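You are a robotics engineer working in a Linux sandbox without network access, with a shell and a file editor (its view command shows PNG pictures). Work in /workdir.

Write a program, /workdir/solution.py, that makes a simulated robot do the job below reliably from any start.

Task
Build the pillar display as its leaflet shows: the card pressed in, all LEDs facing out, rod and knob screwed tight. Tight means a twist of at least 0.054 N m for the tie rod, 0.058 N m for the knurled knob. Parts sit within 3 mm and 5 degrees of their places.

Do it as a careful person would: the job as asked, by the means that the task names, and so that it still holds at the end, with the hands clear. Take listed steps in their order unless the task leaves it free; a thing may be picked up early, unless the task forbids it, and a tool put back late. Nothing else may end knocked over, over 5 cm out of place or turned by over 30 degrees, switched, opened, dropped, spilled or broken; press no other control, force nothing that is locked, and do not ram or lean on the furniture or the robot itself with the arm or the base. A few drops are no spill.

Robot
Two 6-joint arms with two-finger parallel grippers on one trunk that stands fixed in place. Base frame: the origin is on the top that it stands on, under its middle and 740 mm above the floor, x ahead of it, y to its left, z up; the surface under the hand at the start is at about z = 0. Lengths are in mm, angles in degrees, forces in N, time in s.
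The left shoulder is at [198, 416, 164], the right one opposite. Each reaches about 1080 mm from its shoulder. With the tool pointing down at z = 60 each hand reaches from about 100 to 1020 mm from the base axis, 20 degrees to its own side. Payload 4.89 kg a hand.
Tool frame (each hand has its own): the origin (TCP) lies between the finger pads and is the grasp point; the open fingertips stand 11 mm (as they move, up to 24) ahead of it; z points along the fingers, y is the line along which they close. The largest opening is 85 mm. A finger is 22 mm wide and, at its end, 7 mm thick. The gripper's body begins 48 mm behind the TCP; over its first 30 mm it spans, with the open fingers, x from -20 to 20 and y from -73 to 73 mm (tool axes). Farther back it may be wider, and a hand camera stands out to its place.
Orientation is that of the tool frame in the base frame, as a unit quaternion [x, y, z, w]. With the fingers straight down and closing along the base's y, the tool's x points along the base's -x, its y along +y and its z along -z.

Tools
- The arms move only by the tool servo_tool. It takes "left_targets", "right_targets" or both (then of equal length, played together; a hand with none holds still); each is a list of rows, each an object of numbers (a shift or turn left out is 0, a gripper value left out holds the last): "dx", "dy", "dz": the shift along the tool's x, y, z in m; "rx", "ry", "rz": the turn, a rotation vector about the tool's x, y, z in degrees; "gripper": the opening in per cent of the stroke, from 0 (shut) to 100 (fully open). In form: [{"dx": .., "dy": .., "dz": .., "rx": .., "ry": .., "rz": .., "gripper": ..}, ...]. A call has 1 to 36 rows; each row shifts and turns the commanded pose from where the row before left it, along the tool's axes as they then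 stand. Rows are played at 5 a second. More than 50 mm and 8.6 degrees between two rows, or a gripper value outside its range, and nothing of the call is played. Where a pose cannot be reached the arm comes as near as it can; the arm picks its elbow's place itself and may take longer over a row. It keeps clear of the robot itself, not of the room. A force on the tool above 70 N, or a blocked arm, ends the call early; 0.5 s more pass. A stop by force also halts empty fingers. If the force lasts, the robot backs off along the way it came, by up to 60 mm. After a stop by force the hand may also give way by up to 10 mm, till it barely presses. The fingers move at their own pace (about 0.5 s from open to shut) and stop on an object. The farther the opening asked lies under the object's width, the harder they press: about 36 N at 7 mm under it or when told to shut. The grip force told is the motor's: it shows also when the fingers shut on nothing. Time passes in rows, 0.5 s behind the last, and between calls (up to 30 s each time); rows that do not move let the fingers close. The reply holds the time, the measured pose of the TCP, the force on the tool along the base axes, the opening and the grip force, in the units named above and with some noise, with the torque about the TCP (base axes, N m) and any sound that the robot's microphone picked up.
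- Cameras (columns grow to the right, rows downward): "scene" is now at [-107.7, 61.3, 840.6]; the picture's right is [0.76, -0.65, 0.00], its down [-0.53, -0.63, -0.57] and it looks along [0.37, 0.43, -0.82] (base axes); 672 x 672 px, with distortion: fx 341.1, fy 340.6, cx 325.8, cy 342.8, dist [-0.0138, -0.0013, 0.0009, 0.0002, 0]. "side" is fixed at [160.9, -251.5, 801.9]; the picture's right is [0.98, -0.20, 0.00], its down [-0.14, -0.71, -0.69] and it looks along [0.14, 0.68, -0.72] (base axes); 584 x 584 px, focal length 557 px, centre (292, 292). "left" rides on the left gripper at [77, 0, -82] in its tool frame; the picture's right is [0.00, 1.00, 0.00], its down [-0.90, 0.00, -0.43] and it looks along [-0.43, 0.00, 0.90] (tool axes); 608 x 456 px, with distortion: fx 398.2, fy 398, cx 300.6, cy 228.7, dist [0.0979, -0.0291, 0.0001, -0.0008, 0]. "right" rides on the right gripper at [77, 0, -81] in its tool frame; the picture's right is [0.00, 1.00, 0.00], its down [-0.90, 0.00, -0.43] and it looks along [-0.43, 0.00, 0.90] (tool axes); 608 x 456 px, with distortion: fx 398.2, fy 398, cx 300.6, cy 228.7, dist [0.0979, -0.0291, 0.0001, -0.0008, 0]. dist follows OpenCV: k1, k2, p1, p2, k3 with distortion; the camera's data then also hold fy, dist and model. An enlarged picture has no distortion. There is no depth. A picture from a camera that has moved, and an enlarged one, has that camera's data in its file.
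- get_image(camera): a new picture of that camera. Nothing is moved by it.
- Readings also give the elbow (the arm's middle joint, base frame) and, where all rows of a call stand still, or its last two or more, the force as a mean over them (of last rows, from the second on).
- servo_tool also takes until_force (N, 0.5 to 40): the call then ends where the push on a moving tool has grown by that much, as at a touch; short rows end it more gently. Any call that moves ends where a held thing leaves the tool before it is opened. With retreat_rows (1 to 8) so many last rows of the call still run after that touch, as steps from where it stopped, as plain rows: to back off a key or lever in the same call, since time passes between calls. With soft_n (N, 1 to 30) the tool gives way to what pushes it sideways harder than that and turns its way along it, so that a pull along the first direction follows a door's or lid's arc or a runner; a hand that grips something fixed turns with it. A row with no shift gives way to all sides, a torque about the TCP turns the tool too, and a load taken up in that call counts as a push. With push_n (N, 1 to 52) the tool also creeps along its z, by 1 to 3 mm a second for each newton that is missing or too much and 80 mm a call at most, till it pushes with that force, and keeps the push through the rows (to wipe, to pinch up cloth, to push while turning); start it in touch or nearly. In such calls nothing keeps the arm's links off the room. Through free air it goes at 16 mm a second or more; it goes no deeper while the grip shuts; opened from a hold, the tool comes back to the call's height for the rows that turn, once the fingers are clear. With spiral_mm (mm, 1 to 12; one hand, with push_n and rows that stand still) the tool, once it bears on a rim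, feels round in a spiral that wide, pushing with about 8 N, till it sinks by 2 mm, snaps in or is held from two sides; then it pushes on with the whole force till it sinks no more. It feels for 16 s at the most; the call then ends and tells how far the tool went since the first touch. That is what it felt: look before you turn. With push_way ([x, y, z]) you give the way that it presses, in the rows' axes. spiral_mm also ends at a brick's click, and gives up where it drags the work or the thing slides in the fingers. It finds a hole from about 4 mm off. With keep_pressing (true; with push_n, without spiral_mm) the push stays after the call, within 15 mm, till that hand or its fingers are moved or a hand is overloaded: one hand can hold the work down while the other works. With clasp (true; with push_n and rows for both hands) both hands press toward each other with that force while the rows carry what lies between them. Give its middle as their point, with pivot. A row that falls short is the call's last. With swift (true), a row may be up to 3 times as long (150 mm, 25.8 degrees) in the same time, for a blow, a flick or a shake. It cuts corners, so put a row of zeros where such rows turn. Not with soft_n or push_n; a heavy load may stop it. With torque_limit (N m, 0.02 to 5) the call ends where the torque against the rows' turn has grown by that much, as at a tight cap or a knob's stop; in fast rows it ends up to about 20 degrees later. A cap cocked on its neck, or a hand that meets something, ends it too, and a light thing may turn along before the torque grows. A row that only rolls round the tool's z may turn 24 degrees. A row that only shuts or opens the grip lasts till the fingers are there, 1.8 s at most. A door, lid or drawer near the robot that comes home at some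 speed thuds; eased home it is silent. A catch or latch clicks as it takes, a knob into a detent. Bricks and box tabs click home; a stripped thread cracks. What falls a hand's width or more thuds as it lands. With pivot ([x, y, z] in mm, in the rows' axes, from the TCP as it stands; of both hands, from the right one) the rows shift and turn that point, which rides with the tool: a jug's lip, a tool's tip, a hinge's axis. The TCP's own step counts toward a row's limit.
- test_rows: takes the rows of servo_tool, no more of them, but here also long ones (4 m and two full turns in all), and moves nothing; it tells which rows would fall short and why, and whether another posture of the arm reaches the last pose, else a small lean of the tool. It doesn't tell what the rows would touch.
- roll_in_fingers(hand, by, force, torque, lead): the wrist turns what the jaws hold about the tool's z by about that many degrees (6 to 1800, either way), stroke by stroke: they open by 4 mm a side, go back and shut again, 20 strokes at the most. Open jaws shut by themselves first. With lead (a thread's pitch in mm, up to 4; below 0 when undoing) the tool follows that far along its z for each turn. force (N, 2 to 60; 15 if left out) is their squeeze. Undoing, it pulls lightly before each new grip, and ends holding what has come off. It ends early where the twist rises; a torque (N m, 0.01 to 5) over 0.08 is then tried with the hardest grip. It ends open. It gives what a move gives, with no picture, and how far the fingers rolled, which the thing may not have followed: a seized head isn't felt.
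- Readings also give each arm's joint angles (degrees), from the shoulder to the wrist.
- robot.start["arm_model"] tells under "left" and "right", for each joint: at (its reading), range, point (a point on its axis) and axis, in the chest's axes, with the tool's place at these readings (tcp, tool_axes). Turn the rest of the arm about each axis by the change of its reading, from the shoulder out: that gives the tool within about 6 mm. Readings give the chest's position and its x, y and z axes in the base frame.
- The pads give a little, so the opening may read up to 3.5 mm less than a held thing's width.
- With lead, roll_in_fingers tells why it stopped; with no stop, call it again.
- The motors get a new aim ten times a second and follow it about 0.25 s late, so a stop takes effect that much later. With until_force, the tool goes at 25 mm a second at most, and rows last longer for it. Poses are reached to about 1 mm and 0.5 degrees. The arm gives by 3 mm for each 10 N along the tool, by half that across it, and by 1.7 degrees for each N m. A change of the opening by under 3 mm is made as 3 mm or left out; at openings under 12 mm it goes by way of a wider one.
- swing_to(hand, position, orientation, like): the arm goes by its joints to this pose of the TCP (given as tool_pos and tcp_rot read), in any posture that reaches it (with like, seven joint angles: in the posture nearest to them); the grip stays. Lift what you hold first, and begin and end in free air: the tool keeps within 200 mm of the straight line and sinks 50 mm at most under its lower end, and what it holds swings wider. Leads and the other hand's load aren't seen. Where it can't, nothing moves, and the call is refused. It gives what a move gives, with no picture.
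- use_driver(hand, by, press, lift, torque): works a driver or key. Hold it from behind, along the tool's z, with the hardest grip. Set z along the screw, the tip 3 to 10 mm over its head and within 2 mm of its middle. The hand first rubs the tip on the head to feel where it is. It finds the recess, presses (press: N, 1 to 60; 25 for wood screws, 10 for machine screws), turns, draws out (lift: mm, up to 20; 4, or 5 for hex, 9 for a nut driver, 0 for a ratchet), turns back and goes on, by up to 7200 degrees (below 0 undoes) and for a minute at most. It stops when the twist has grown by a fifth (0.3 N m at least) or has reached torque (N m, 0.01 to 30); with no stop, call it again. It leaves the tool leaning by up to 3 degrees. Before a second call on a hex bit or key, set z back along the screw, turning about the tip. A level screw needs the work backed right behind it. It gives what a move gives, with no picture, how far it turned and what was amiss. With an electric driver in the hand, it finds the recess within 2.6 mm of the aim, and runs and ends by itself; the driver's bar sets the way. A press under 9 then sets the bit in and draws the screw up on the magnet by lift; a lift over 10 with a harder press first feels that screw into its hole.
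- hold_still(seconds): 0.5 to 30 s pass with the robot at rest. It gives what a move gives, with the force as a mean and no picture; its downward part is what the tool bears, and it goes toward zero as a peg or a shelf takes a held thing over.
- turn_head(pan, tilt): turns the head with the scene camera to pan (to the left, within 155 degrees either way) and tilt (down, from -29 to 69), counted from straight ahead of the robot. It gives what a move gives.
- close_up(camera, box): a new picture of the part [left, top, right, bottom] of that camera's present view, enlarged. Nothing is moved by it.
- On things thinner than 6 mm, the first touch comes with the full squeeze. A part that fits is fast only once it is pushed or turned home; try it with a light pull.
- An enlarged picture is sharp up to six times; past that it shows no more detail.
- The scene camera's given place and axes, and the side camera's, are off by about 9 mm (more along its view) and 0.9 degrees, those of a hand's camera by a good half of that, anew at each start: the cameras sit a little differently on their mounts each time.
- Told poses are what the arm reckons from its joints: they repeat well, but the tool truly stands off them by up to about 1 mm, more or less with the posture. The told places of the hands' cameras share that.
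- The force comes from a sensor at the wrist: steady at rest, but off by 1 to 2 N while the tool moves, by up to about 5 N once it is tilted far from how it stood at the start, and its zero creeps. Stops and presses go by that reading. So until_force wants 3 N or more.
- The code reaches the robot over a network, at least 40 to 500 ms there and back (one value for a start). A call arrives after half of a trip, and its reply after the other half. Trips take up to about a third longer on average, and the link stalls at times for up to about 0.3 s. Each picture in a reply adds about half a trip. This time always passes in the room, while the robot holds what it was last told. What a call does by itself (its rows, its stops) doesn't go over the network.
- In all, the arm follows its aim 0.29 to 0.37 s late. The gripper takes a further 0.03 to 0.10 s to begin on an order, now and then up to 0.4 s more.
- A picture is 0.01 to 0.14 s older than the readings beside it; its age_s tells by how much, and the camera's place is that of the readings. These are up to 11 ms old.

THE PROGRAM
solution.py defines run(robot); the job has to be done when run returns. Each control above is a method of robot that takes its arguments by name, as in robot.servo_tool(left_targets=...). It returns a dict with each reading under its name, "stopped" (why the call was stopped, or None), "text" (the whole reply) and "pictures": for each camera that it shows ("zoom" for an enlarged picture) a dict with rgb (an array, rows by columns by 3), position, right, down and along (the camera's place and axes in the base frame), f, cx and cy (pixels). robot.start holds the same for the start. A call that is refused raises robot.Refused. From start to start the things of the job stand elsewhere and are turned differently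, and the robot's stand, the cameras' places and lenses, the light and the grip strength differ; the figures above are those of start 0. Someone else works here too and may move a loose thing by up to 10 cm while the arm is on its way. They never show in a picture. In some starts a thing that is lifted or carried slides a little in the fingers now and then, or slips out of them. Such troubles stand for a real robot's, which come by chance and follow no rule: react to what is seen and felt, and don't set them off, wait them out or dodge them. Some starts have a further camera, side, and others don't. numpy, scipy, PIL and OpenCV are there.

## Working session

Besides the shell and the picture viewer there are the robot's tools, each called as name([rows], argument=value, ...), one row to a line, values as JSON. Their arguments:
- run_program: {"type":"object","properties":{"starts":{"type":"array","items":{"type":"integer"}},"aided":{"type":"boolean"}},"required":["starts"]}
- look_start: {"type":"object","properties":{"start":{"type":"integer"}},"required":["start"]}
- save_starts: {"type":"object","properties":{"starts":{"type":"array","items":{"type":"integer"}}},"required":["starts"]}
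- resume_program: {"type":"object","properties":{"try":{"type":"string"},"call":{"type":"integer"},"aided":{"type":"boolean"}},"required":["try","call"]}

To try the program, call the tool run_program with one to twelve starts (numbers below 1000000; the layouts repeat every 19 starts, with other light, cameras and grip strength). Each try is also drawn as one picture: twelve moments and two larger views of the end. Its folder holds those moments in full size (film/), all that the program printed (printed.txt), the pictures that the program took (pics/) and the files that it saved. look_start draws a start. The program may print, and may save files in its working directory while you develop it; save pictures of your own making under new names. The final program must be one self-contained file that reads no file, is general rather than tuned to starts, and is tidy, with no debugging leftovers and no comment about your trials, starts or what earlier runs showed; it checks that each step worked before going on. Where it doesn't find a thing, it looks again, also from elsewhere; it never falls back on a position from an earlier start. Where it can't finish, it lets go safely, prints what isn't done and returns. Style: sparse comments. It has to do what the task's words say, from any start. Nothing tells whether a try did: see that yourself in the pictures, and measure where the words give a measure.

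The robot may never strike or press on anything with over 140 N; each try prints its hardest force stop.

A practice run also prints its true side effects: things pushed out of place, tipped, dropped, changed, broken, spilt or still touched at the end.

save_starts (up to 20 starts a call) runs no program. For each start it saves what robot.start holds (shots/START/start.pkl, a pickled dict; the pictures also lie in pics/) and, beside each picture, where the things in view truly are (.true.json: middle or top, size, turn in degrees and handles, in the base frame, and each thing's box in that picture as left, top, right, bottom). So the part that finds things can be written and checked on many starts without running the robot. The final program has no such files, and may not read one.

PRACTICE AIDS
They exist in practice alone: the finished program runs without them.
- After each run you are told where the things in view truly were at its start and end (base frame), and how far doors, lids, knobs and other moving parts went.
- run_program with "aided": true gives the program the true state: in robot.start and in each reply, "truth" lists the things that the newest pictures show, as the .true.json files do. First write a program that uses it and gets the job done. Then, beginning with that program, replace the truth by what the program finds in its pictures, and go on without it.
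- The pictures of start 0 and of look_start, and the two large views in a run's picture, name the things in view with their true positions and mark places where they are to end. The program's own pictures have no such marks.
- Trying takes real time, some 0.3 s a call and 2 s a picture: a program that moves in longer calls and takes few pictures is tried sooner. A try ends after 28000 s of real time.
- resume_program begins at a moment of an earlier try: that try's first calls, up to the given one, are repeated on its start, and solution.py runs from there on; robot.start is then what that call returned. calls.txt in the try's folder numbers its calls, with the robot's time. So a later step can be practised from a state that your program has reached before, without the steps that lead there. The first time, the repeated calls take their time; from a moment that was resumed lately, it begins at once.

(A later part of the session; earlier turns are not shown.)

run_program(starts=[100,101,102,103,104])

```text
start 100: the program ran to its end; ended at 1767 s after 556 calls; force stops 0; side effects: none; picture: runs/044_start100/film.png
truly, at the start (base frame, mm): pillar base middle [338.0, -77.0, 21.0], turned 38.0 degrees; corner post middle [351.0, 220.0, 75.0], turned -102.0 degrees; corner post middle [340.0, 166.0, 75.0], turned -102.0 degrees; corner post middle [414.0, 206.0, 75.0], turned -102.0 degrees; corner post middle [402.0, 153.0, 75.0], turned -102.0 degrees; narrow led module middle [289.0, -250.0, 64.0], turned -90.0 degrees; narrow led module middle [343.0, -251.0, 64.0], turned -90.0 degrees; narrow led module middle [397.0, -251.0, 64.0], turned -90.0 degrees; narrow led module middle [451.0, -251.0, 64.0], turned -90.0 degrees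; pillar cap middle [207.0, -405.0, 13.0], turned -78.0 degrees; player card middle [391.0, 99.0, 34.0], turned -102.0 degrees; tie rod middle [325.0, 115.0, 83.0], turned -102.0 degrees; knurled knob middle [444.0, -373.0, 9.0], turned 128.0 degrees; pillar leaflet middle [620.0, -38.0, 133.0], turned -92.0 degrees; post holder middle [371.0, 159.0, 14.0], turned -102.0 degrees; carrying handle middle [471.0, -620.0, 26.0], turned -90.0 degrees
truly, at the end (base frame, mm): pillar base middle [338.0, -77.0, 21.0], turned 38.0 degrees; corner post middle [285.0, -71.0, 85.0], turned -141.0 degrees; corner post middle [344.0, -25.0, 85.0], turned -142.0 degrees; corner post middle [331.0, -130.0, 85.0], turned -142.0 degrees; corner post middle [390.0, -83.0, 85.0], turned -143.0 degrees; narrow led module middle [314.0, -48.0, 94.0], turned 38.0 degrees; narrow led module middle [308.0, -101.0, 94.0], turned -53.0 degrees; narrow led module middle [367.0, -54.0, 94.0], turned -51.0 degrees; narrow led module middle [360.0, -107.0, 94.0], turned 39.0 degrees; pillar cap middle [338.0, -77.0, 161.0], turned -52.0 degrees; player card middle [327.0, -64.0, 65.0], turned 38.0 degrees; tie rod middle [338.0, -77.0, 105.0], turned -103.0 degrees; knurled knob middle [338.0, -77.0, 183.0], turned 133.0 degrees; module holder middle [370.0, -251.0, 14.0], turned -90.0 degrees; pillar leaflet middle [620.0, -38.0, 133.0], turned -92.0 degrees; post holder middle [371.0, 159.0, 14.0], turned -102.0 degrees
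Trying again: the module has slid in the fingers.
Trying again: the module has slid in the fingers.
Trying again: the fingers missed the module.
Trying again: the module has slid in the fingers.
The pillar display is built.

start 101: the program ran to its end; ended at 1142 s after 367 calls; force stops 0; side effects: none; picture: runs/044_start101/film.png
truly, at the start (base frame, mm): pillar base middle [347.0, 459.0, 21.0], turned -54.0 degrees; corner post middle [354.0, 747.0, 75.0], turned -115.0 degrees; corner post middle [331.0, 697.0, 75.0], turned -115.0 degrees; corner post middle [412.0, 720.0, 75.0], turned -115.0 degrees; corner post middle [389.0, 670.0, 75.0], turned -115.0 degrees; narrow led module middle [243.0, 287.0, 64.0], turned -92.0 degrees; narrow led module middle [297.0, 285.0, 64.0], turned -92.0 degrees; narrow led module middle [351.0, 283.0, 64.0], turned -92.0 degrees; narrow led module middle [405.0, 280.0, 64.0], turned -92.0 degrees; pillar cap middle [362.0, 136.0, 13.0], turned 34.0 degrees; player card middle [366.0, 620.0, 34.0], turned -115.0 degrees; tie rod middle [306.0, 650.0, 83.0], turned -115.0 degrees; knurled knob middle [562.0, 204.0, 9.0], turned 6.0 degrees; pillar leaflet middle [618.0, 461.0, 133.0], turned -88.0 degrees; carrying handle middle [471.0, -70.0, 26.0], turned -90.0 degrees; post holder middle [360.0, 683.0, 14.0], turned -115.0 degrees
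truly, at the end (base frame, mm): pillar base middle [347.0, 459.0, 21.0], turned -54.0 degrees; corner post middle [355.0, 511.0, 85.0], turned -143.0 degrees; corner post middle [400.0, 451.0, 85.0], turned -144.0 degrees; corner post middle [295.0, 467.0, 85.0], turned -144.0 degrees; corner post middle [339.0, 407.0, 85.0], turned -144.0 degrees; narrow led module middle [378.0, 481.0, 94.0], turned 126.0 degrees; narrow led module middle [369.0, 428.0, 94.0], turned 36.0 degrees; narrow led module middle [324.0, 490.0, 94.0], turned -144.0 degrees; narrow led module middle [316.0, 437.0, 94.0], turned -54.0 degrees; pillar cap middle [347.0, 459.0, 161.0], turned 126.0 degrees; player card middle [361.0, 469.0, 65.0], turned -53.0 degrees; tie rod middle [347.0, 459.0, 105.0], turned -143.0 degrees; knurled knob middle [347.0, 459.0, 182.0], turned 141.0 degrees; module holder middle [338.0, 283.0, 14.0], turned -91.0 degrees; pillar leaflet middle [618.0, 461.0, 133.0], turned -88.0 degrees; post holder middle [360.0, 683.0, 14.0], turned -115.0 degrees
The pillar display is built.

start 102: the program ran to its end; ended at 1134 s after 357 calls; force stops 0; side effects: none; picture: runs/044_start102/film.png
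truly, at the start (base frame, mm): pillar base middle [418.0, -95.0, 21.0], turned 78.0 degrees; corner post middle [290.0, 220.0, 75.0], turned -76.0 degrees; corner post middle [303.0, 167.0, 75.0], turned -76.0 degrees; corner post middle [352.0, 236.0, 75.0], turned -76.0 degrees; corner post middle [366.0, 182.0, 75.0], turned -76.0 degrees; narrow led module middle [219.0, -266.0, 64.0], turned -82.0 degrees; narrow led module middle [273.0, -258.0, 64.0], turned -82.0 degrees; narrow led module middle [326.0, -250.0, 64.0], turned -82.0 degrees; narrow led module middle [380.0, -242.0, 64.0], turned -82.0 degrees; pillar cap middle [261.0, -435.0, 13.0], turned 17.0 degrees; player card middle [379.0, 129.0, 34.0], turned -76.0 degrees; tie rod middle [313.0, 115.0, 83.0], turned -76.0 degrees; knurled knob middle [181.0, -73.0, 9.0], turned 85.0 degrees; pillar leaflet middle [620.0, -73.0, 133.0], turned -90.0 degrees; carrying handle middle [471.0, -620.0, 26.0], turned -90.0 degrees; side lock middle [409.0, -588.0, 16.0], turned -90.0 degrees
truly, at the end (base frame, mm): pillar base middle [418.0, -95.0, 21.0], turned 77.0 degrees; corner post middle [446.0, -140.0, 85.0], turned 169.0 degrees; corner post middle [373.0, -123.0, 85.0], turned -102.0 degrees; corner post middle [463.0, -67.0, 85.0], turned -102.0 degrees; corner post middle [389.0, -50.0, 85.0], turned -12.0 degrees; narrow led module middle [410.0, -132.0, 94.0], turned -13.0 degrees; narrow led module middle [455.0, -103.0, 94.0], turned 77.0 degrees; narrow led module middle [426.0, -57.0, 94.0], turned 167.0 degrees; narrow led module middle [381.0, -87.0, 94.0], turned -103.0 degrees; pillar cap middle [418.0, -95.0, 161.0], turned -12.0 degrees; player card middle [401.0, -91.0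, 65.0], turned 77.0 degrees; tie rod middle [418.0, -95.0, 105.0], turned -99.0 degrees; knurled knob middle [418.0, -95.0, 183.0], turned 41.0 degrees; pillar leaflet middle [620.0, -73.0, 133.0], turned -90.0 degrees; module holder middle [300.0, -254.0, 14.0], turned -82.0 degrees; post holder middle [335.0, 175.0, 14.0], turned -76.0 degrees
Trying again: the post left the fingers.
The pillar display is built.

start 103: the program ran to its end; ended at 990 s after 352 calls; force stops 0; side effects: none; picture: runs/044_start103/film.png
truly, at the start (base frame, mm): pillar base middle [234.0, 650.0, 21.0], turned 174.0 degrees; corner post middle [346.0, 814.0, 75.0], turned -86.0 degrees; corner post middle [350.0, 759.0, 75.0], turned -86.0 degrees; corner post middle [410.0, 818.0, 75.0], turned -86.0 degrees; corner post middle [413.0, 763.0, 75.0], turned -86.0 degrees; narrow led module middle [231.0, 393.0, 64.0], turned -78.0 degrees; narrow led module middle [284.0, 404.0, 64.0], turned -78.0 degrees; narrow led module middle [337.0, 415.0, 64.0], turned -78.0 degrees; narrow led module middle [390.0, 426.0, 64.0], turned -78.0 degrees; pillar cap middle [376.0, 207.0, 13.0], turned -122.0 degrees; player card middle [418.0, 709.0, 34.0], turned -86.0 degrees; tie rod middle [350.0, 706.0, 83.0], turned -86.0 degrees; knurled knob middle [509.0, 434.0, 9.0], turned 6.0 degrees; carrying handle middle [471.0, 30.0, 26.0], turned -90.0 degrees; side lock middle [409.0, 62.0, 16.0], turned -90.0 degrees; side lock middle [409.0, -2.0, 16.0], turned -90.0 degrees
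truly, at the end (base frame, mm): pillar base middle [234.0, 650.0, 21.0], turned 174.0 degrees; corner post middle [275.0, 683.0, 85.0], turned -96.0 degrees; corner post middle [201.0, 691.0, 85.0], turned -96.0 degrees; corner post middle [268.0, 609.0, 85.0], turned -96.0 degrees; corner post middle [193.0, 616.0, 85.0], turned -96.0 degrees; narrow led module middle [238.0, 688.0, 94.0], turned 174.0 degrees; narrow led module middle [272.0, 646.0, 94.0], turned 85.0 degrees; narrow led module middle [197.0, 654.0, 94.0], turned -96.0 degrees; narrow led module middle [231.0, 612.0, 94.0], turned -6.0 degrees; pillar cap middle [235.0, 649.0, 161.0], turned -6.0 degrees; player card middle [232.0, 633.0, 65.0], turned 174.0 degrees; tie rod middle [234.0, 650.0, 105.0], turned -48.0 degrees; knurled knob middle [234.0, 650.0, 183.0], turned 18.0 degrees; post holder middle [382.0, 761.0, 14.0], turned -86.0 degrees; module holder middle [310.0, 410.0, 14.0], turned -78.0 degrees; pillar leaflet middle [606.0, 679.0, 133.0], turned -91.0 degrees
The pillar display is built.

start 104: the program ran to its end; ended at 1030 s after 344 calls; force stops 0; side effects: none; picture: runs/044_start104/film.png
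truly, at the start (base frame, mm): pillar base middle [384.0, 127.0, 21.0], turned 53.0 degrees; corner post middle [345.0, 440.0, 75.0], turned -106.0 degrees; corner post middle [330.0, 387.0, 75.0], turned -106.0 degrees; corner post middle [407.0, 423.0, 75.0], turned -106.0 degrees; corner post middle [392.0, 370.0, 75.0], turned -106.0 degrees; narrow led module middle [322.0, -73.0, 64.0], turned -92.0 degrees; narrow led module middle [376.0, -75.0, 64.0], turned -92.0 degrees; narrow led module middle [430.0, -77.0, 64.0], turned -92.0 degrees; narrow led module middle [484.0, -78.0, 64.0], turned -92.0 degrees; pillar cap middle [213.0, -157.0, 13.0], turned -178.0 degrees; player card middle [377.0, 317.0, 34.0], turned -106.0 degrees; tie rod middle [312.0, 337.0, 83.0], turned -106.0 degrees; knurled knob middle [217.0, 0.0, 9.0], turned -54.0 degrees; pillar leaflet middle [624.0, 140.0, 133.0], turned -90.0 degrees; post holder middle [361.0, 379.0, 14.0], turned -106.0 degrees; module holder middle [403.0, -76.0, 14.0], turned -92.0 degrees
truly, at the end (base frame, mm): pillar base middle [384.0, 127.0, 21.0], turned 53.0 degrees; corner post middle [331.0, 120.0, 85.0], turned 141.0 degrees; corner post middle [390.0, 74.0, 85.0], turned -127.0 degrees; corner post middle [377.0, 179.0, 85.0], turned -128.0 degrees; corner post middle [436.0, 134.0, 85.0], turned -129.0 degrees; narrow led module middle [360.0, 97.0, 94.0], turned -37.0 degrees; narrow led module middle [407.0, 157.0, 94.0], turned 143.0 degrees; narrow led module middle [413.0, 104.0, 94.0], turned 53.0 degrees; narrow led module middle [354.0, 149.0, 94.0], turned -127.0 degrees; pillar cap middle [384.0, 126.0, 161.0], turned -127.0 degrees; player card middle [370.0, 137.0,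 65.0], turned 53.0 degrees; tie rod middle [384.0, 127.0, 105.0], turned -169.0 degrees; knurled knob middle [384.0, 127.0, 183.0], turned -88.0 degrees; pillar leaflet middle [624.0, 140.0, 133.0], turned -90.0 degrees; module holder middle [403.0, -76.0, 14.0], turned -92.0 degrees; post holder middle [361.0, 378.0, 14.0], turned -106.0 degrees
Trying again: the rack stands otherwise than it was thought to.
Trying again: the knob has to be looked at again.
The pillar display is built.
```

```bash
cd /workdir; cat dev/chk.py | head -40; for s in 100 101 102 103 104; do python3 dev/chk.py 044_start$s; done; grep -v " spot \| cal \| orient " runs/044_start100/log.txt | awk '$1>560 && $1<1500' | cut -c1-165 | head -90
```

```text
import sys,glob,re
for d in sorted(glob.glob(f'/workdir/runs/{sys.argv[1]}*')):
    print('==',d.split('/')[-1])
    L=open(d+'/log.txt').read().splitlines(); prev=''
    for l in L:
        w=l.split(); k=w[1]; nums=lambda s:[float(x) for x in re.findall(r'-?\d+\.?\d*',s)]
        B=re.findall(r'\[([^\]]*)\]',l); s=re.search(r' s=([\d.]+)',l); s=float(s.group(1)) if s else 1
        T=re.search(r'TRUE \[([^\]]*)\] tilt (\d+)',l); bad=T and (max(map(abs,nums(T.group(1))))>3.0 or int(T.group(2))>3)
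        show= k in('trouble','dropped','room','far','near','found','slide','INJECT','STOP','CRASH','pin2') and not (k=='room' and '[0. 0.] [0. 0.]' in l) \
          or k=='survey' and min(nums(l)[-5:])<0.86 or k=='eye' and float(w[-1])>0.3 or k=='look' and s<0.55 or k in('seated','pin') and (s<0.42 or bad) and not (k=='pin' and '-0.' in w[3]) \
          or k=='hand' and (w[3]=='2' or bad) or k=='over' and '[0 0]' not in l and '[0 0]' in prev or k=='card' and w[2] in ('25','38') or k=='leaflet' and 'None' in l \
          or k=='choose' and w[5]!='base' or k=='pull' and float(w[-1])<3 or k=='there' and s<0.35 or k=='seize' and w[3]=='True'
        if k=='over': prev=l
        if k=='trouble' and 'injected' in l or k=='dropped' and 'INJECT' in last: show=False
        last=l
        if show:
            l=re.sub(r' n=\d+ s=[\d.]+ \[[^\]]*\]','',l) if k in('hand',) else re.sub(r'(s=[\d.]+) \[[^\]]*\]',r'\1',l)
            l=re.sub(r'(\d\.\d)\d+',r'\1',l) if k in('hand','found','pin','pin2','over','seize') else l
            print(re.sub(r'\[ ','[',re.sub(r' +',' ',l))[:130])
    print('rolls',[int(float(re.search(r'([\d.]+) \[',l).group(1))) for l in L if ' roll ' in l],'locates',sum(' locate ' in l for l in L),'hops',sum(' over ' in l and '[0 0]' not in l for l in L),'end',L[-1][:40])
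== 044_start100
595 hand module 2 [-0.0 0.0 -18.3 -0. -0.1 -0. ] #52
595 trouble the module has slid in the fingers
638 hand module 2 [13.3 -0.0 -18.4 -0. -6.0 -0. ] #61
638 trouble the module has slid in the fingers
656 seated module n=170 s=0.28 #65
677 far module [289. -249.] 0.59 0.59 0.59 #66
705 near module 0.43 #67
705 found module None True 0 [229.6 -252.0 19.8 83.8 -5.3 34.6] 
705 choose module right 26.2 rack [-1. -81. 4.] 13 25
727 pin2 module 0.4 [-0.0 -0.2 -0.0 0. -0.0 0.0] n=108 s=0.5 #68
738 trouble the fingers missed the module
759 far module [230. -252.] 0.66 0.66 0.66 #69
786 near module 0.52 #70
786 found module None True 0 [209.9 -257.4 14.0 83.0 8.7 30.1] 
786 choose module right 13.8 None [218. 23. 0.] 66 45
807 pin2 module 0.4 [0.0 0.7 -0.0 0.0 -0.0 1.0] n=162 s=0.6 #71
828 hand module 2 [-0. -1.5 -0.8 -0.8 0. 0. ] #73
867 far module [218. 23.] 0.42 0.42 0.42 #75
897 near module 0.30 #76
930 far module [289. -249.] 0.19 0.19 0.16 #77
963 far module [338. -77.] 0.27 0.27 0.27 #78
995 near module 0.29 #79
995 found module None True 0 [217.8 23.8 0.2 -0.1 -0.3 133.3] 
1018 pin2 module 0.2 [0.1 0.2 -0.5 0.2 -0.1 0.0] n=240 s=0.4 #80
1092 over module [1.6 0. ] [0.1 -0.1 124.5 -0.0 0.0 -0.0]
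1134 hand module 2 [12.6 -0.0 -17.4 0. -5.7 0. ] #98
1134 trouble the module has slid in the fingers
1153 seated module n=173 s=0.28 #102
1173 far module [397. -250.] 0.59 0.59 0.58 #103
1201 near module 0.42 #104
1201 found module None True 0 [375.4 -370.1 6.2 -2.1 98.4 149.0] 
1201 choose module right 20.3 None [218. 23. 0.] 66 45
1222 pin2 module 0.4 [-0.0 0.0 0.0 0.0 -0.0 0.0] n=101 s=0.7 #105
1276 far module [218. 23.] 0.40 0.40 0.39 #108
1304 near module 0.27 #109
1335 far module [397. -250.] 0.18 0.18 0.17 #110
1365 far module [338. -77.] 0.29 0.29 0.28 #111
1396 near module 0.30 #112
1396 found module None True 0 [219.2 23.1 -0.2 -0.3 -0.2 136.3] 
1418 pin2 module 0.2 [0.1 0.1 0.1 0.0 -0.1 -0.0] n=212 s=0.4 #113
rolls [900, 900, 192, 1, 900, 900, 238, 1] locates 0 hops 1 end 1762 roll the twist at the wrist rose to
== 044_start101
146 room [14.99 -0.52] [0. 0.]
172 slide rack [14.99 -0.52] [16.7 -0.4]
256 hand rod 2 [-1.2 -0.0 1.1 0. 0.6 0. ] #21
785 hand module 2 [-1.5 -0.0 -1.0 0. 0.6 0. ] #81
821 look cap n=160 s=0.49 #86
862 choose knob left 3.7 None [447. 558. 0.] 28 20
rolls [900, 900, 203, 1, 900, 900, 175, 9] locates 0 hops 0 end 1137 roll the twist at the wrist rose to
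== 044_start102
565 dropped post [412.15 -33.06 71.72]
568 trouble the post left the fingers
590 far post [412. -33.] 0.65 0.64 0.57 #44
615 near post 0.67 #45
615 found post None True 0 [411.7 19.7 -0.2 0.0 0.0 57. ] 
629 pin2 post 0.6 [0.0 0.1 0.4 -0.1 -0.0 -0.5] n=138 s=0.9 #46
752 over module [1.6 0. ] [-0.8 -0.0 123.4 0.0 0.2 0.0]
rolls [900, 900, 196, 0, 900, 900, 235, 0] locates 0 hops 1 end 1129 roll the twist at the wrist rose to
== 044_start103
123 room [58.72 12.34] [0. 0.]
150 slide rack [58.72 12.34] [59.3 13. ]
701 slide rack [-59.3 -13. ] [-62.2 -12.3]
718 over module [1.6 0. ] [-0.0 -0.0 123.7 0.1 -0.0 -0.1]
rolls [900, 900, 191, 1, 900, 900, 202, 1] locates 0 hops 1 end 986 roll the twist at the wrist rose to 
== 044_start104
118 trouble the rack stands otherwise than it was thought to
504 hand post 2 [-0. 0.0 -2.1 -0.0 0. -0. ] #40
783 hand cap 2 [0.0 -0.1 -3.5 -0.2 0.0 0.1 ] #87
802 look knob n=132 s=0.35 #90
808 trouble the knob has to be looked at again
812 look knob n=132 s=0.51 #93
rolls [890, 900, 201, 1, 890, 900, 226, 0] locates 2 hops 0 end 1025 roll the twist at the wrist rose to
562 over post [0 0] [ 0.34  0.3  25.35  0.07 -0.16  0.14]
564 touch post True [-0.39  0.26 -0.45  0.11 -0.06  0.14] [0.3 0.8 0.2] 
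564 there base n=253 s=0.84 [-0.37 -0.04 -0.21  0.01  0.19  0.1 ] #46
568 seated post  n=123 s=0.95 [-0.07 -0.02  0.1  -0.06 -0.22  0.25] #47
568 choose module right 5.6 base [  0. -38.  34.] 13 22
577 look rack n=72 s=0.95 [-0.1  -0.15 -0.17  0.    0.   -0.  ] #48
582 pin module 0.82 [-0.67  0.02 -0.08 -0.01  0.41 -0.76]  n=177 s=0.60 [-0.49  0.02 -0.08 -0.01  0.41 -0.76] #49
582 pin module -0.66 [ -2.57  -0.09   0.04  -0.04   0.14 179.12]  n=176 s=0.59 [ 2.59  0.05  0.04  0.09  0.03 -0.88] #50
589 seize module False 13.2 [-0.06 -0.02 -0.27 -0.13  0.19 -0.21] [-0.52  0.6  -0.13]
592 hand module 1 [ -0.25  -0.01 -18.38   0.    -0.02  -0.  ]  n=212 s=0.00 [0. 0. 0. 0. 0. 0.] #51
595 hand module 2 [ -0.09   0.02 -18.32  -0.    -0.1   -0.  ]  n=212 s=0.00 [0. 0. 0. 0. 0. 0.] #52
595 trouble the module has slid in the fingers
601 look rack n=46 s=0.92 [-0.4  -0.12  0.09  0.    0.    0.03] #53
601 hand module 1 [-0.29  0.    0.24  0.   -0.03  0.  ]  n=218 s=0.00 [0. 0. 0. 0. 0. 0.] #54
607 over module [0 0] [ 0.57 -0.09 28.8   0.04 -0.27  0.15]
610 touch module True [ 0.98  0.13  0.1   0.04 -0.27  0.15] [-1.   0.7  0.5] 
610 there rack n=54 s=0.91 [-0.34 -0.01  0.06 -0.06  0.07  0.05] #55
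614 seated module  n=173 s=0.56 [-0.69  0.01  1.    0.    0.33 -0.48] #56
614 choose module right 5.6 base [  0. -38.  34.] 13 22
620 look rack n=72 s=0.95 [ 0.41  0.4  -0.24  0.    0.   -0.  ] #57
626 pin module 0.76 [-0.54  0.04  0.29  0.21  0.24 -0.02]  n=176 s=0.59 [-0.44 -0.05  0.29  0.21  0.24 -0.02] #58
626 pin module -0.64 [ -2.82   0.11   0.05   0.14  -0.52 179.85]  n=176 s=0.51 [ 2.78  0.03  0.05 -0.33 -0.09 -0.14] #59
632 seize module False 13.2 [ 0.48 -0.35  0.29 -0.22  0.    0.  ] [-0.7   0.78 -0.42]
635 hand module 1 [ 13.29  -0.03 -18.5   -0.    -5.99  -0.  ]  n=211 s=0.00 [0. 0. 0. 0. 0. 0.] #60
638 hand module 2 [ 13.32  -0.03 -18.46  -0.    -6.02  -0.  ]  n=211 s=0.00 [0. 0. 0. 0. 0. 0.] #61
638 trouble the module has slid in the fingers
643 look rack n=74 s=0.90 [-0.16 -0.13  0.16  0.    0.    0.01] #62
643 hand module 1 [ 0.29 -0.01  0.1   0.   -0.12  0.  ]  n=217 s=0.00 [0. 0. 0. 0. 0. 0.] #63
649 over module [0 0] [-0.73  1.05 29.1   0.46  0.01  0.1 ]
652 touch module True [-0.01  0.37  1.4   0.3   0.    0.07] [-1.   0.5 -0.2] 
652 there rack n=56 s=0.85 [-0.58 -0.13  0.01 -0.03  0.12 -0.  ] #64
656 seated module  n=170 s=0.28 [-0.05 -1.91  0.68  0.59 -0.31 -1.  ] #65
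677 follow cap 0.92 [-0.03  5.03 -0.03  0.    0.    0.03]
677 follow knob 0.84 [-5.85  9.61  0.    0.    0.    0.  ]
677 far module [ 289. -249.] 0.59 0.59 0.59 #66
705 near module 0.43  #67
705 found module None True 0 [ 229.67 -252.04   19.8    83.84   -5.33   34.63] 
705 choose module right 26.2 rack [ -1. -81.   4.] 13 25
727 pin2 module 0.45 [-0.01 -0.2  -0.01  0.   -0.01  0.06]  n=108 s=0.52 [0.13 0.03 0.06 0.   0.   0.  ] #68
734 seize module False 0.0 [ 0.2  -0.82 -0.33  0.16 -0.07 -0.07] [-0.66 -1.04  3.48]
738 trouble the fingers missed the module
759 far module [ 230. -252.] 0.66 0.66 0.66 #69
786 near module 0.52  #70
786 found module None True 0 [ 209.99 -257.45   14.01   83.03    8.79   30.17] 
786 choose module right 13.8 None [218.  23.   0.] 66 45
807 pin2 module 0.49 [ 0.03  0.73 -0.01  0.08 -0.05  1.01]  n=162 s=0.60 [-0.13  0.8   0.08  0.    0.    0.  ] #71
815 seize module False 66.9 [-0.62  0.66  0.44  0.21  0.19  0.2 ] [0.14 1.25 2.56]
826 hand module 1 [-0.   -1.44 -0.82 -0.71  0.   -0.  ]  n=125 s=0.00 [0. 0. 0. 0. 0. 0.] #72
828 hand module 2 [-0.   -1.57 -0.8  -0.8   0.    0.  ]  n=125 s=0.00 [0. 0. 0. 0. 0. 0.] #73
835 over module [0 0] [ 0.06 -0.8   5.21 -0.29 -0.11 -0.09]
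837 touch module True [ 0.2  -1.08  0.01 -0.29 -0.11 -0.09] [0.6 2.3 2.4] 
840 seated module  n=150 s=0.71 [ 0.51  0.47  0.81  0.16 -0.04 -1.37] #74
867 follow rack 0.88 [-1.98  0.4  -0.18  0.    0.    0.09]
867 follow cap 0.85 [ 1.22  1.85 -0.05  0.    0.    0.07]
867 far module [218.  23.] 0.42 0.42 0.42 #75
897 near module 0.30  #76
930 follow rack 0.94 [ 2.26 -0.44  0.22  0.    0.   -0.16]
930 far module [ 289. -249.] 0.19 0.19 0.16 #77
963 far module [338. -77.] 0.27 0.27 0.27 #78
995 near module 0.29  #79
995 found module None True 0 [217.83  23.89   0.22  -0.13  -0.33 133.33] 
995 choose module right 6.3 base [ 0. 38. 34.] 13 22
1018 pin2 module 0.28 [ 0.16  0.22 -0.54  0.28 -0.18  0.06]  n=240 s=0.42 [ 0.87 -0.    0.55  0.    0.    0.  ] #80
1025 seize module False 13.2 [ 0.52  0.28 -0.23 -0.05 -0.08 -0.04] [0.45 1.58 0.15]
1028 hand module 1 [-0.05  0.    0.01 -0.    0.   -0.  ]  n=186 s=0.00 [0. 0. 0. 0. 0. 0.] #81
1033 look base n=650 s=0.78 [ 0.3  -0.33 -0.22  0.    0.    0.04] #82
1033 hand module 1 [-0.68 -0.01 -0.96 -0.    0.38 -0.  ]  n=177 s=0.00 [0. 0. 0. 0. 0. 0.] #83
1039 over module [0 0] [ -0.01  -0.64 125.96  -0.1   -0.03  -0.03]
1048 touch module True [ 0.57 -0.68 -0.21 -0.06  0.08 -0.04] [0.3 2.1 1.3] 
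1048 there base n=420 s=0.88 [-0.53  0.22  0.51  0.06  0.03  0.18] #84
1052 seated module  n=58 s=0.61 [ 1.17 -0.13  0.45  0.01  0.12  0.18] #85
1052 choose module right 6.2 base [-38.   0.  34.] 13 22
1059 look rack n=85 s=0.96 [-0.12 -0.24  0.01  0.    0.    0.06] #86
1065 pin module 1.01 [0.64 1.14 0.31 0.37 0.16 0.29]  n=164 s=0.63 [0.71 0.98 0.31 0.37 0.16 0.29] #87
1065 pin module -0.94 [   0.36    1.      0.18   -0.06    0.48 -179.53]  n=165 s=0.54 [-0.37 -0.88  0.18 -0.3  -0.04  0.47] #88
1072 seize module False 13.2 [-0.09  0.02 -0.29  0.11  0.03 -0.17] [-0.36  0.68  1.2 ]
1074 hand module 1 [-0.47 -0.01 -0.56  0.    0.3   0.  ]  n=182 s=0.00 [0. 0. 0. 0. 0. 0.] #89
1079 look base n=627 s=0.76 [0.04 0.39 0.42 0.   0.   0.02] #90
1079 hand module 1 [ 0.68 -0.    0.99 -0.   -0.31  0.  ]  n=185 s=0.00 [0. 0. 0. 0. 0. 0.] #91
1085 over module [0 0] [ -0.94  -0.29 126.11  -0.09   0.08  -0.05]
1088 touch module True [ -0.94  -0.29 121.01  -0.09   0.08  -0.05] [-0.2  0.5  1.2] 
1088 there base n=344 s=0.82 [ 0.27 -0.22 -0.56 -0.12 -0.06  0.05] #92
1092 over module [1.6 0. ] [  0.14  -0.12 124.51  -0.09   0.08  -0.05]
1101 touch module True [ 2.13 -0.29  0.3   0.04  0.02 -0.18] [-0.9  1.   1.6] 
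1105 seated module  n=56 s=0.65 [-0.53 -0.11  0.6   0.01 -0.13  0.14] #93
1105 choose module right 5.9 base [  0. -38.  34.] 13 22
1117 look rack n=88 s=0.96 [ 0.01  0.48  0.08  0.    0.   -0.02] #94
1122 pin module 0.77 [-0.89 -0.19  0.05 -0.01  0.3  -0.81]  n=176 s=0.54 [-0.76 -0.19  0.05 -0.01  0.3  -0.81] #95
1122 pin module -0.70 [ -2.34  -0.37   0.15  -0.13   0.16 179.01]  n=176 s=0.58 [ 2.37  0.33  0.15  0.1   0.08 -0.99] #96
1129 seize module False 13.2 [ 0.13 -0.48  0.12 -0.07  0.32 -0.35] [-0.39  0.64 -0.02]
```

```bash
cd /workdir; grep -c . /tmp/sim1.txt; grep -v " ok " /tmp/sim1.txt | cut -c1-220; grep " ok " /tmp/sim1.txt | grep "{" | cut -c1-200; ps aux | grep "dev/" | grep -v grep | head
```

```text
86
56 L6 k8 module flat [449. 401.] d5 FAIL the fallen module was not found 52s steps 1 {'the module could not be taken where it lay': 9}
65 L3 k0 card lean [187. 334.] d1 FAIL loop 69s steps 6 {'the card could not be taken where it lay': 3}
85 L13 k0 card flat [289.  20.] d9 FAIL loop 24s steps 6 {'the card could not be taken where it lay': 3}
96 L15 k8 module flat [220. 458.] d6 FAIL the fallen module was not found 39s steps 1 {'the module could not be taken where it lay': 9}
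100 L14 k10 cap up [ 235. -259.] d39 FAIL loop 102s steps 1 {'the cap could not be taken where it lay': 13}
113 L5 k0 card flat [322.  52.] d4 FAIL loop 27s steps 6 {'the card could not be taken where it lay': 3}
126 L5 k0 card lean [327.  29.] d1 FAIL loop 27s steps 6 {'the card could not be taken where it lay': 3}
127 L9 k0 card flat [474. 269.] d14 FAIL loop 23s steps 7 {'the card could not be taken where it lay': 2}
54 L5 k2 post lean [288.  97.] d2 ok 54s steps 3 {'the post could not be taken where it lay': 1}
57 L1 k8 module flat [123.  -8.] d9 ok 18s steps 4 {'the module could not be taken where it lay': 1}
69 L1 k6 module flat [ 291. -125.] d6 ok 13s steps 4 {'the module could not be taken where it lay': 1}
76 L10 k9 module lean [336. 368.] d2 ok 19s steps 4 {'the module could not be taken where it lay': 1}
79 L2 k11 knob flat [263. -62.] d9 ok 45s steps 5 {'the knob could not be taken where it lay': 1}
80 L17 k8 module flat [451. 118.] d10 ok 22s steps 5 {'the module could not be taken where it lay': 1}
83 L14 k3 post flat [287. 182.] d4 ok 9s steps 3 {'the post could not be taken where it lay': 1}
87 L11 k6 module flat [168. 332.] d21 ok 11s steps 4 {'the module could not be taken where it lay': 1}
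93 L18 k11 knob up [466. 402.] d12 ok 10s steps 3 {'the knob could not be taken where it lay': 1}
98 L6 k11 knob flat [478. 557.] d21 ok 16s steps 4 {'the knob could not be taken where it lay': 1}
101 L5 k11 knob flat [430.  -8.] d34 ok 29s steps 4 {'the knob could not be taken where it lay': 1}
102 L8 k1 rod flat [319. 597.] d3 ok 7s steps 4 {'the rod could not be taken where it lay': 1}
116 L4 k2 post flat [324. 137.] d11 ok 10s steps 4 {'the post could not be taken where it lay': 1}
139 L8 k5 post flat [213. 564.] d4 ok 10s steps 3 {'the post could not be taken where it lay': 1}
agent      445  0.0  0.0   6016  3504 ?        Ss   04:16   0:01 bash /dev/fd/3
agent    11216  0.0  0.0   6016  3268 ?        S    18:34   0:00 bash /dev/fd/3
agent    11217  0.0  0.0   5756  2716 ?        S    18:34   0:00 bash /dev/fd/3
```

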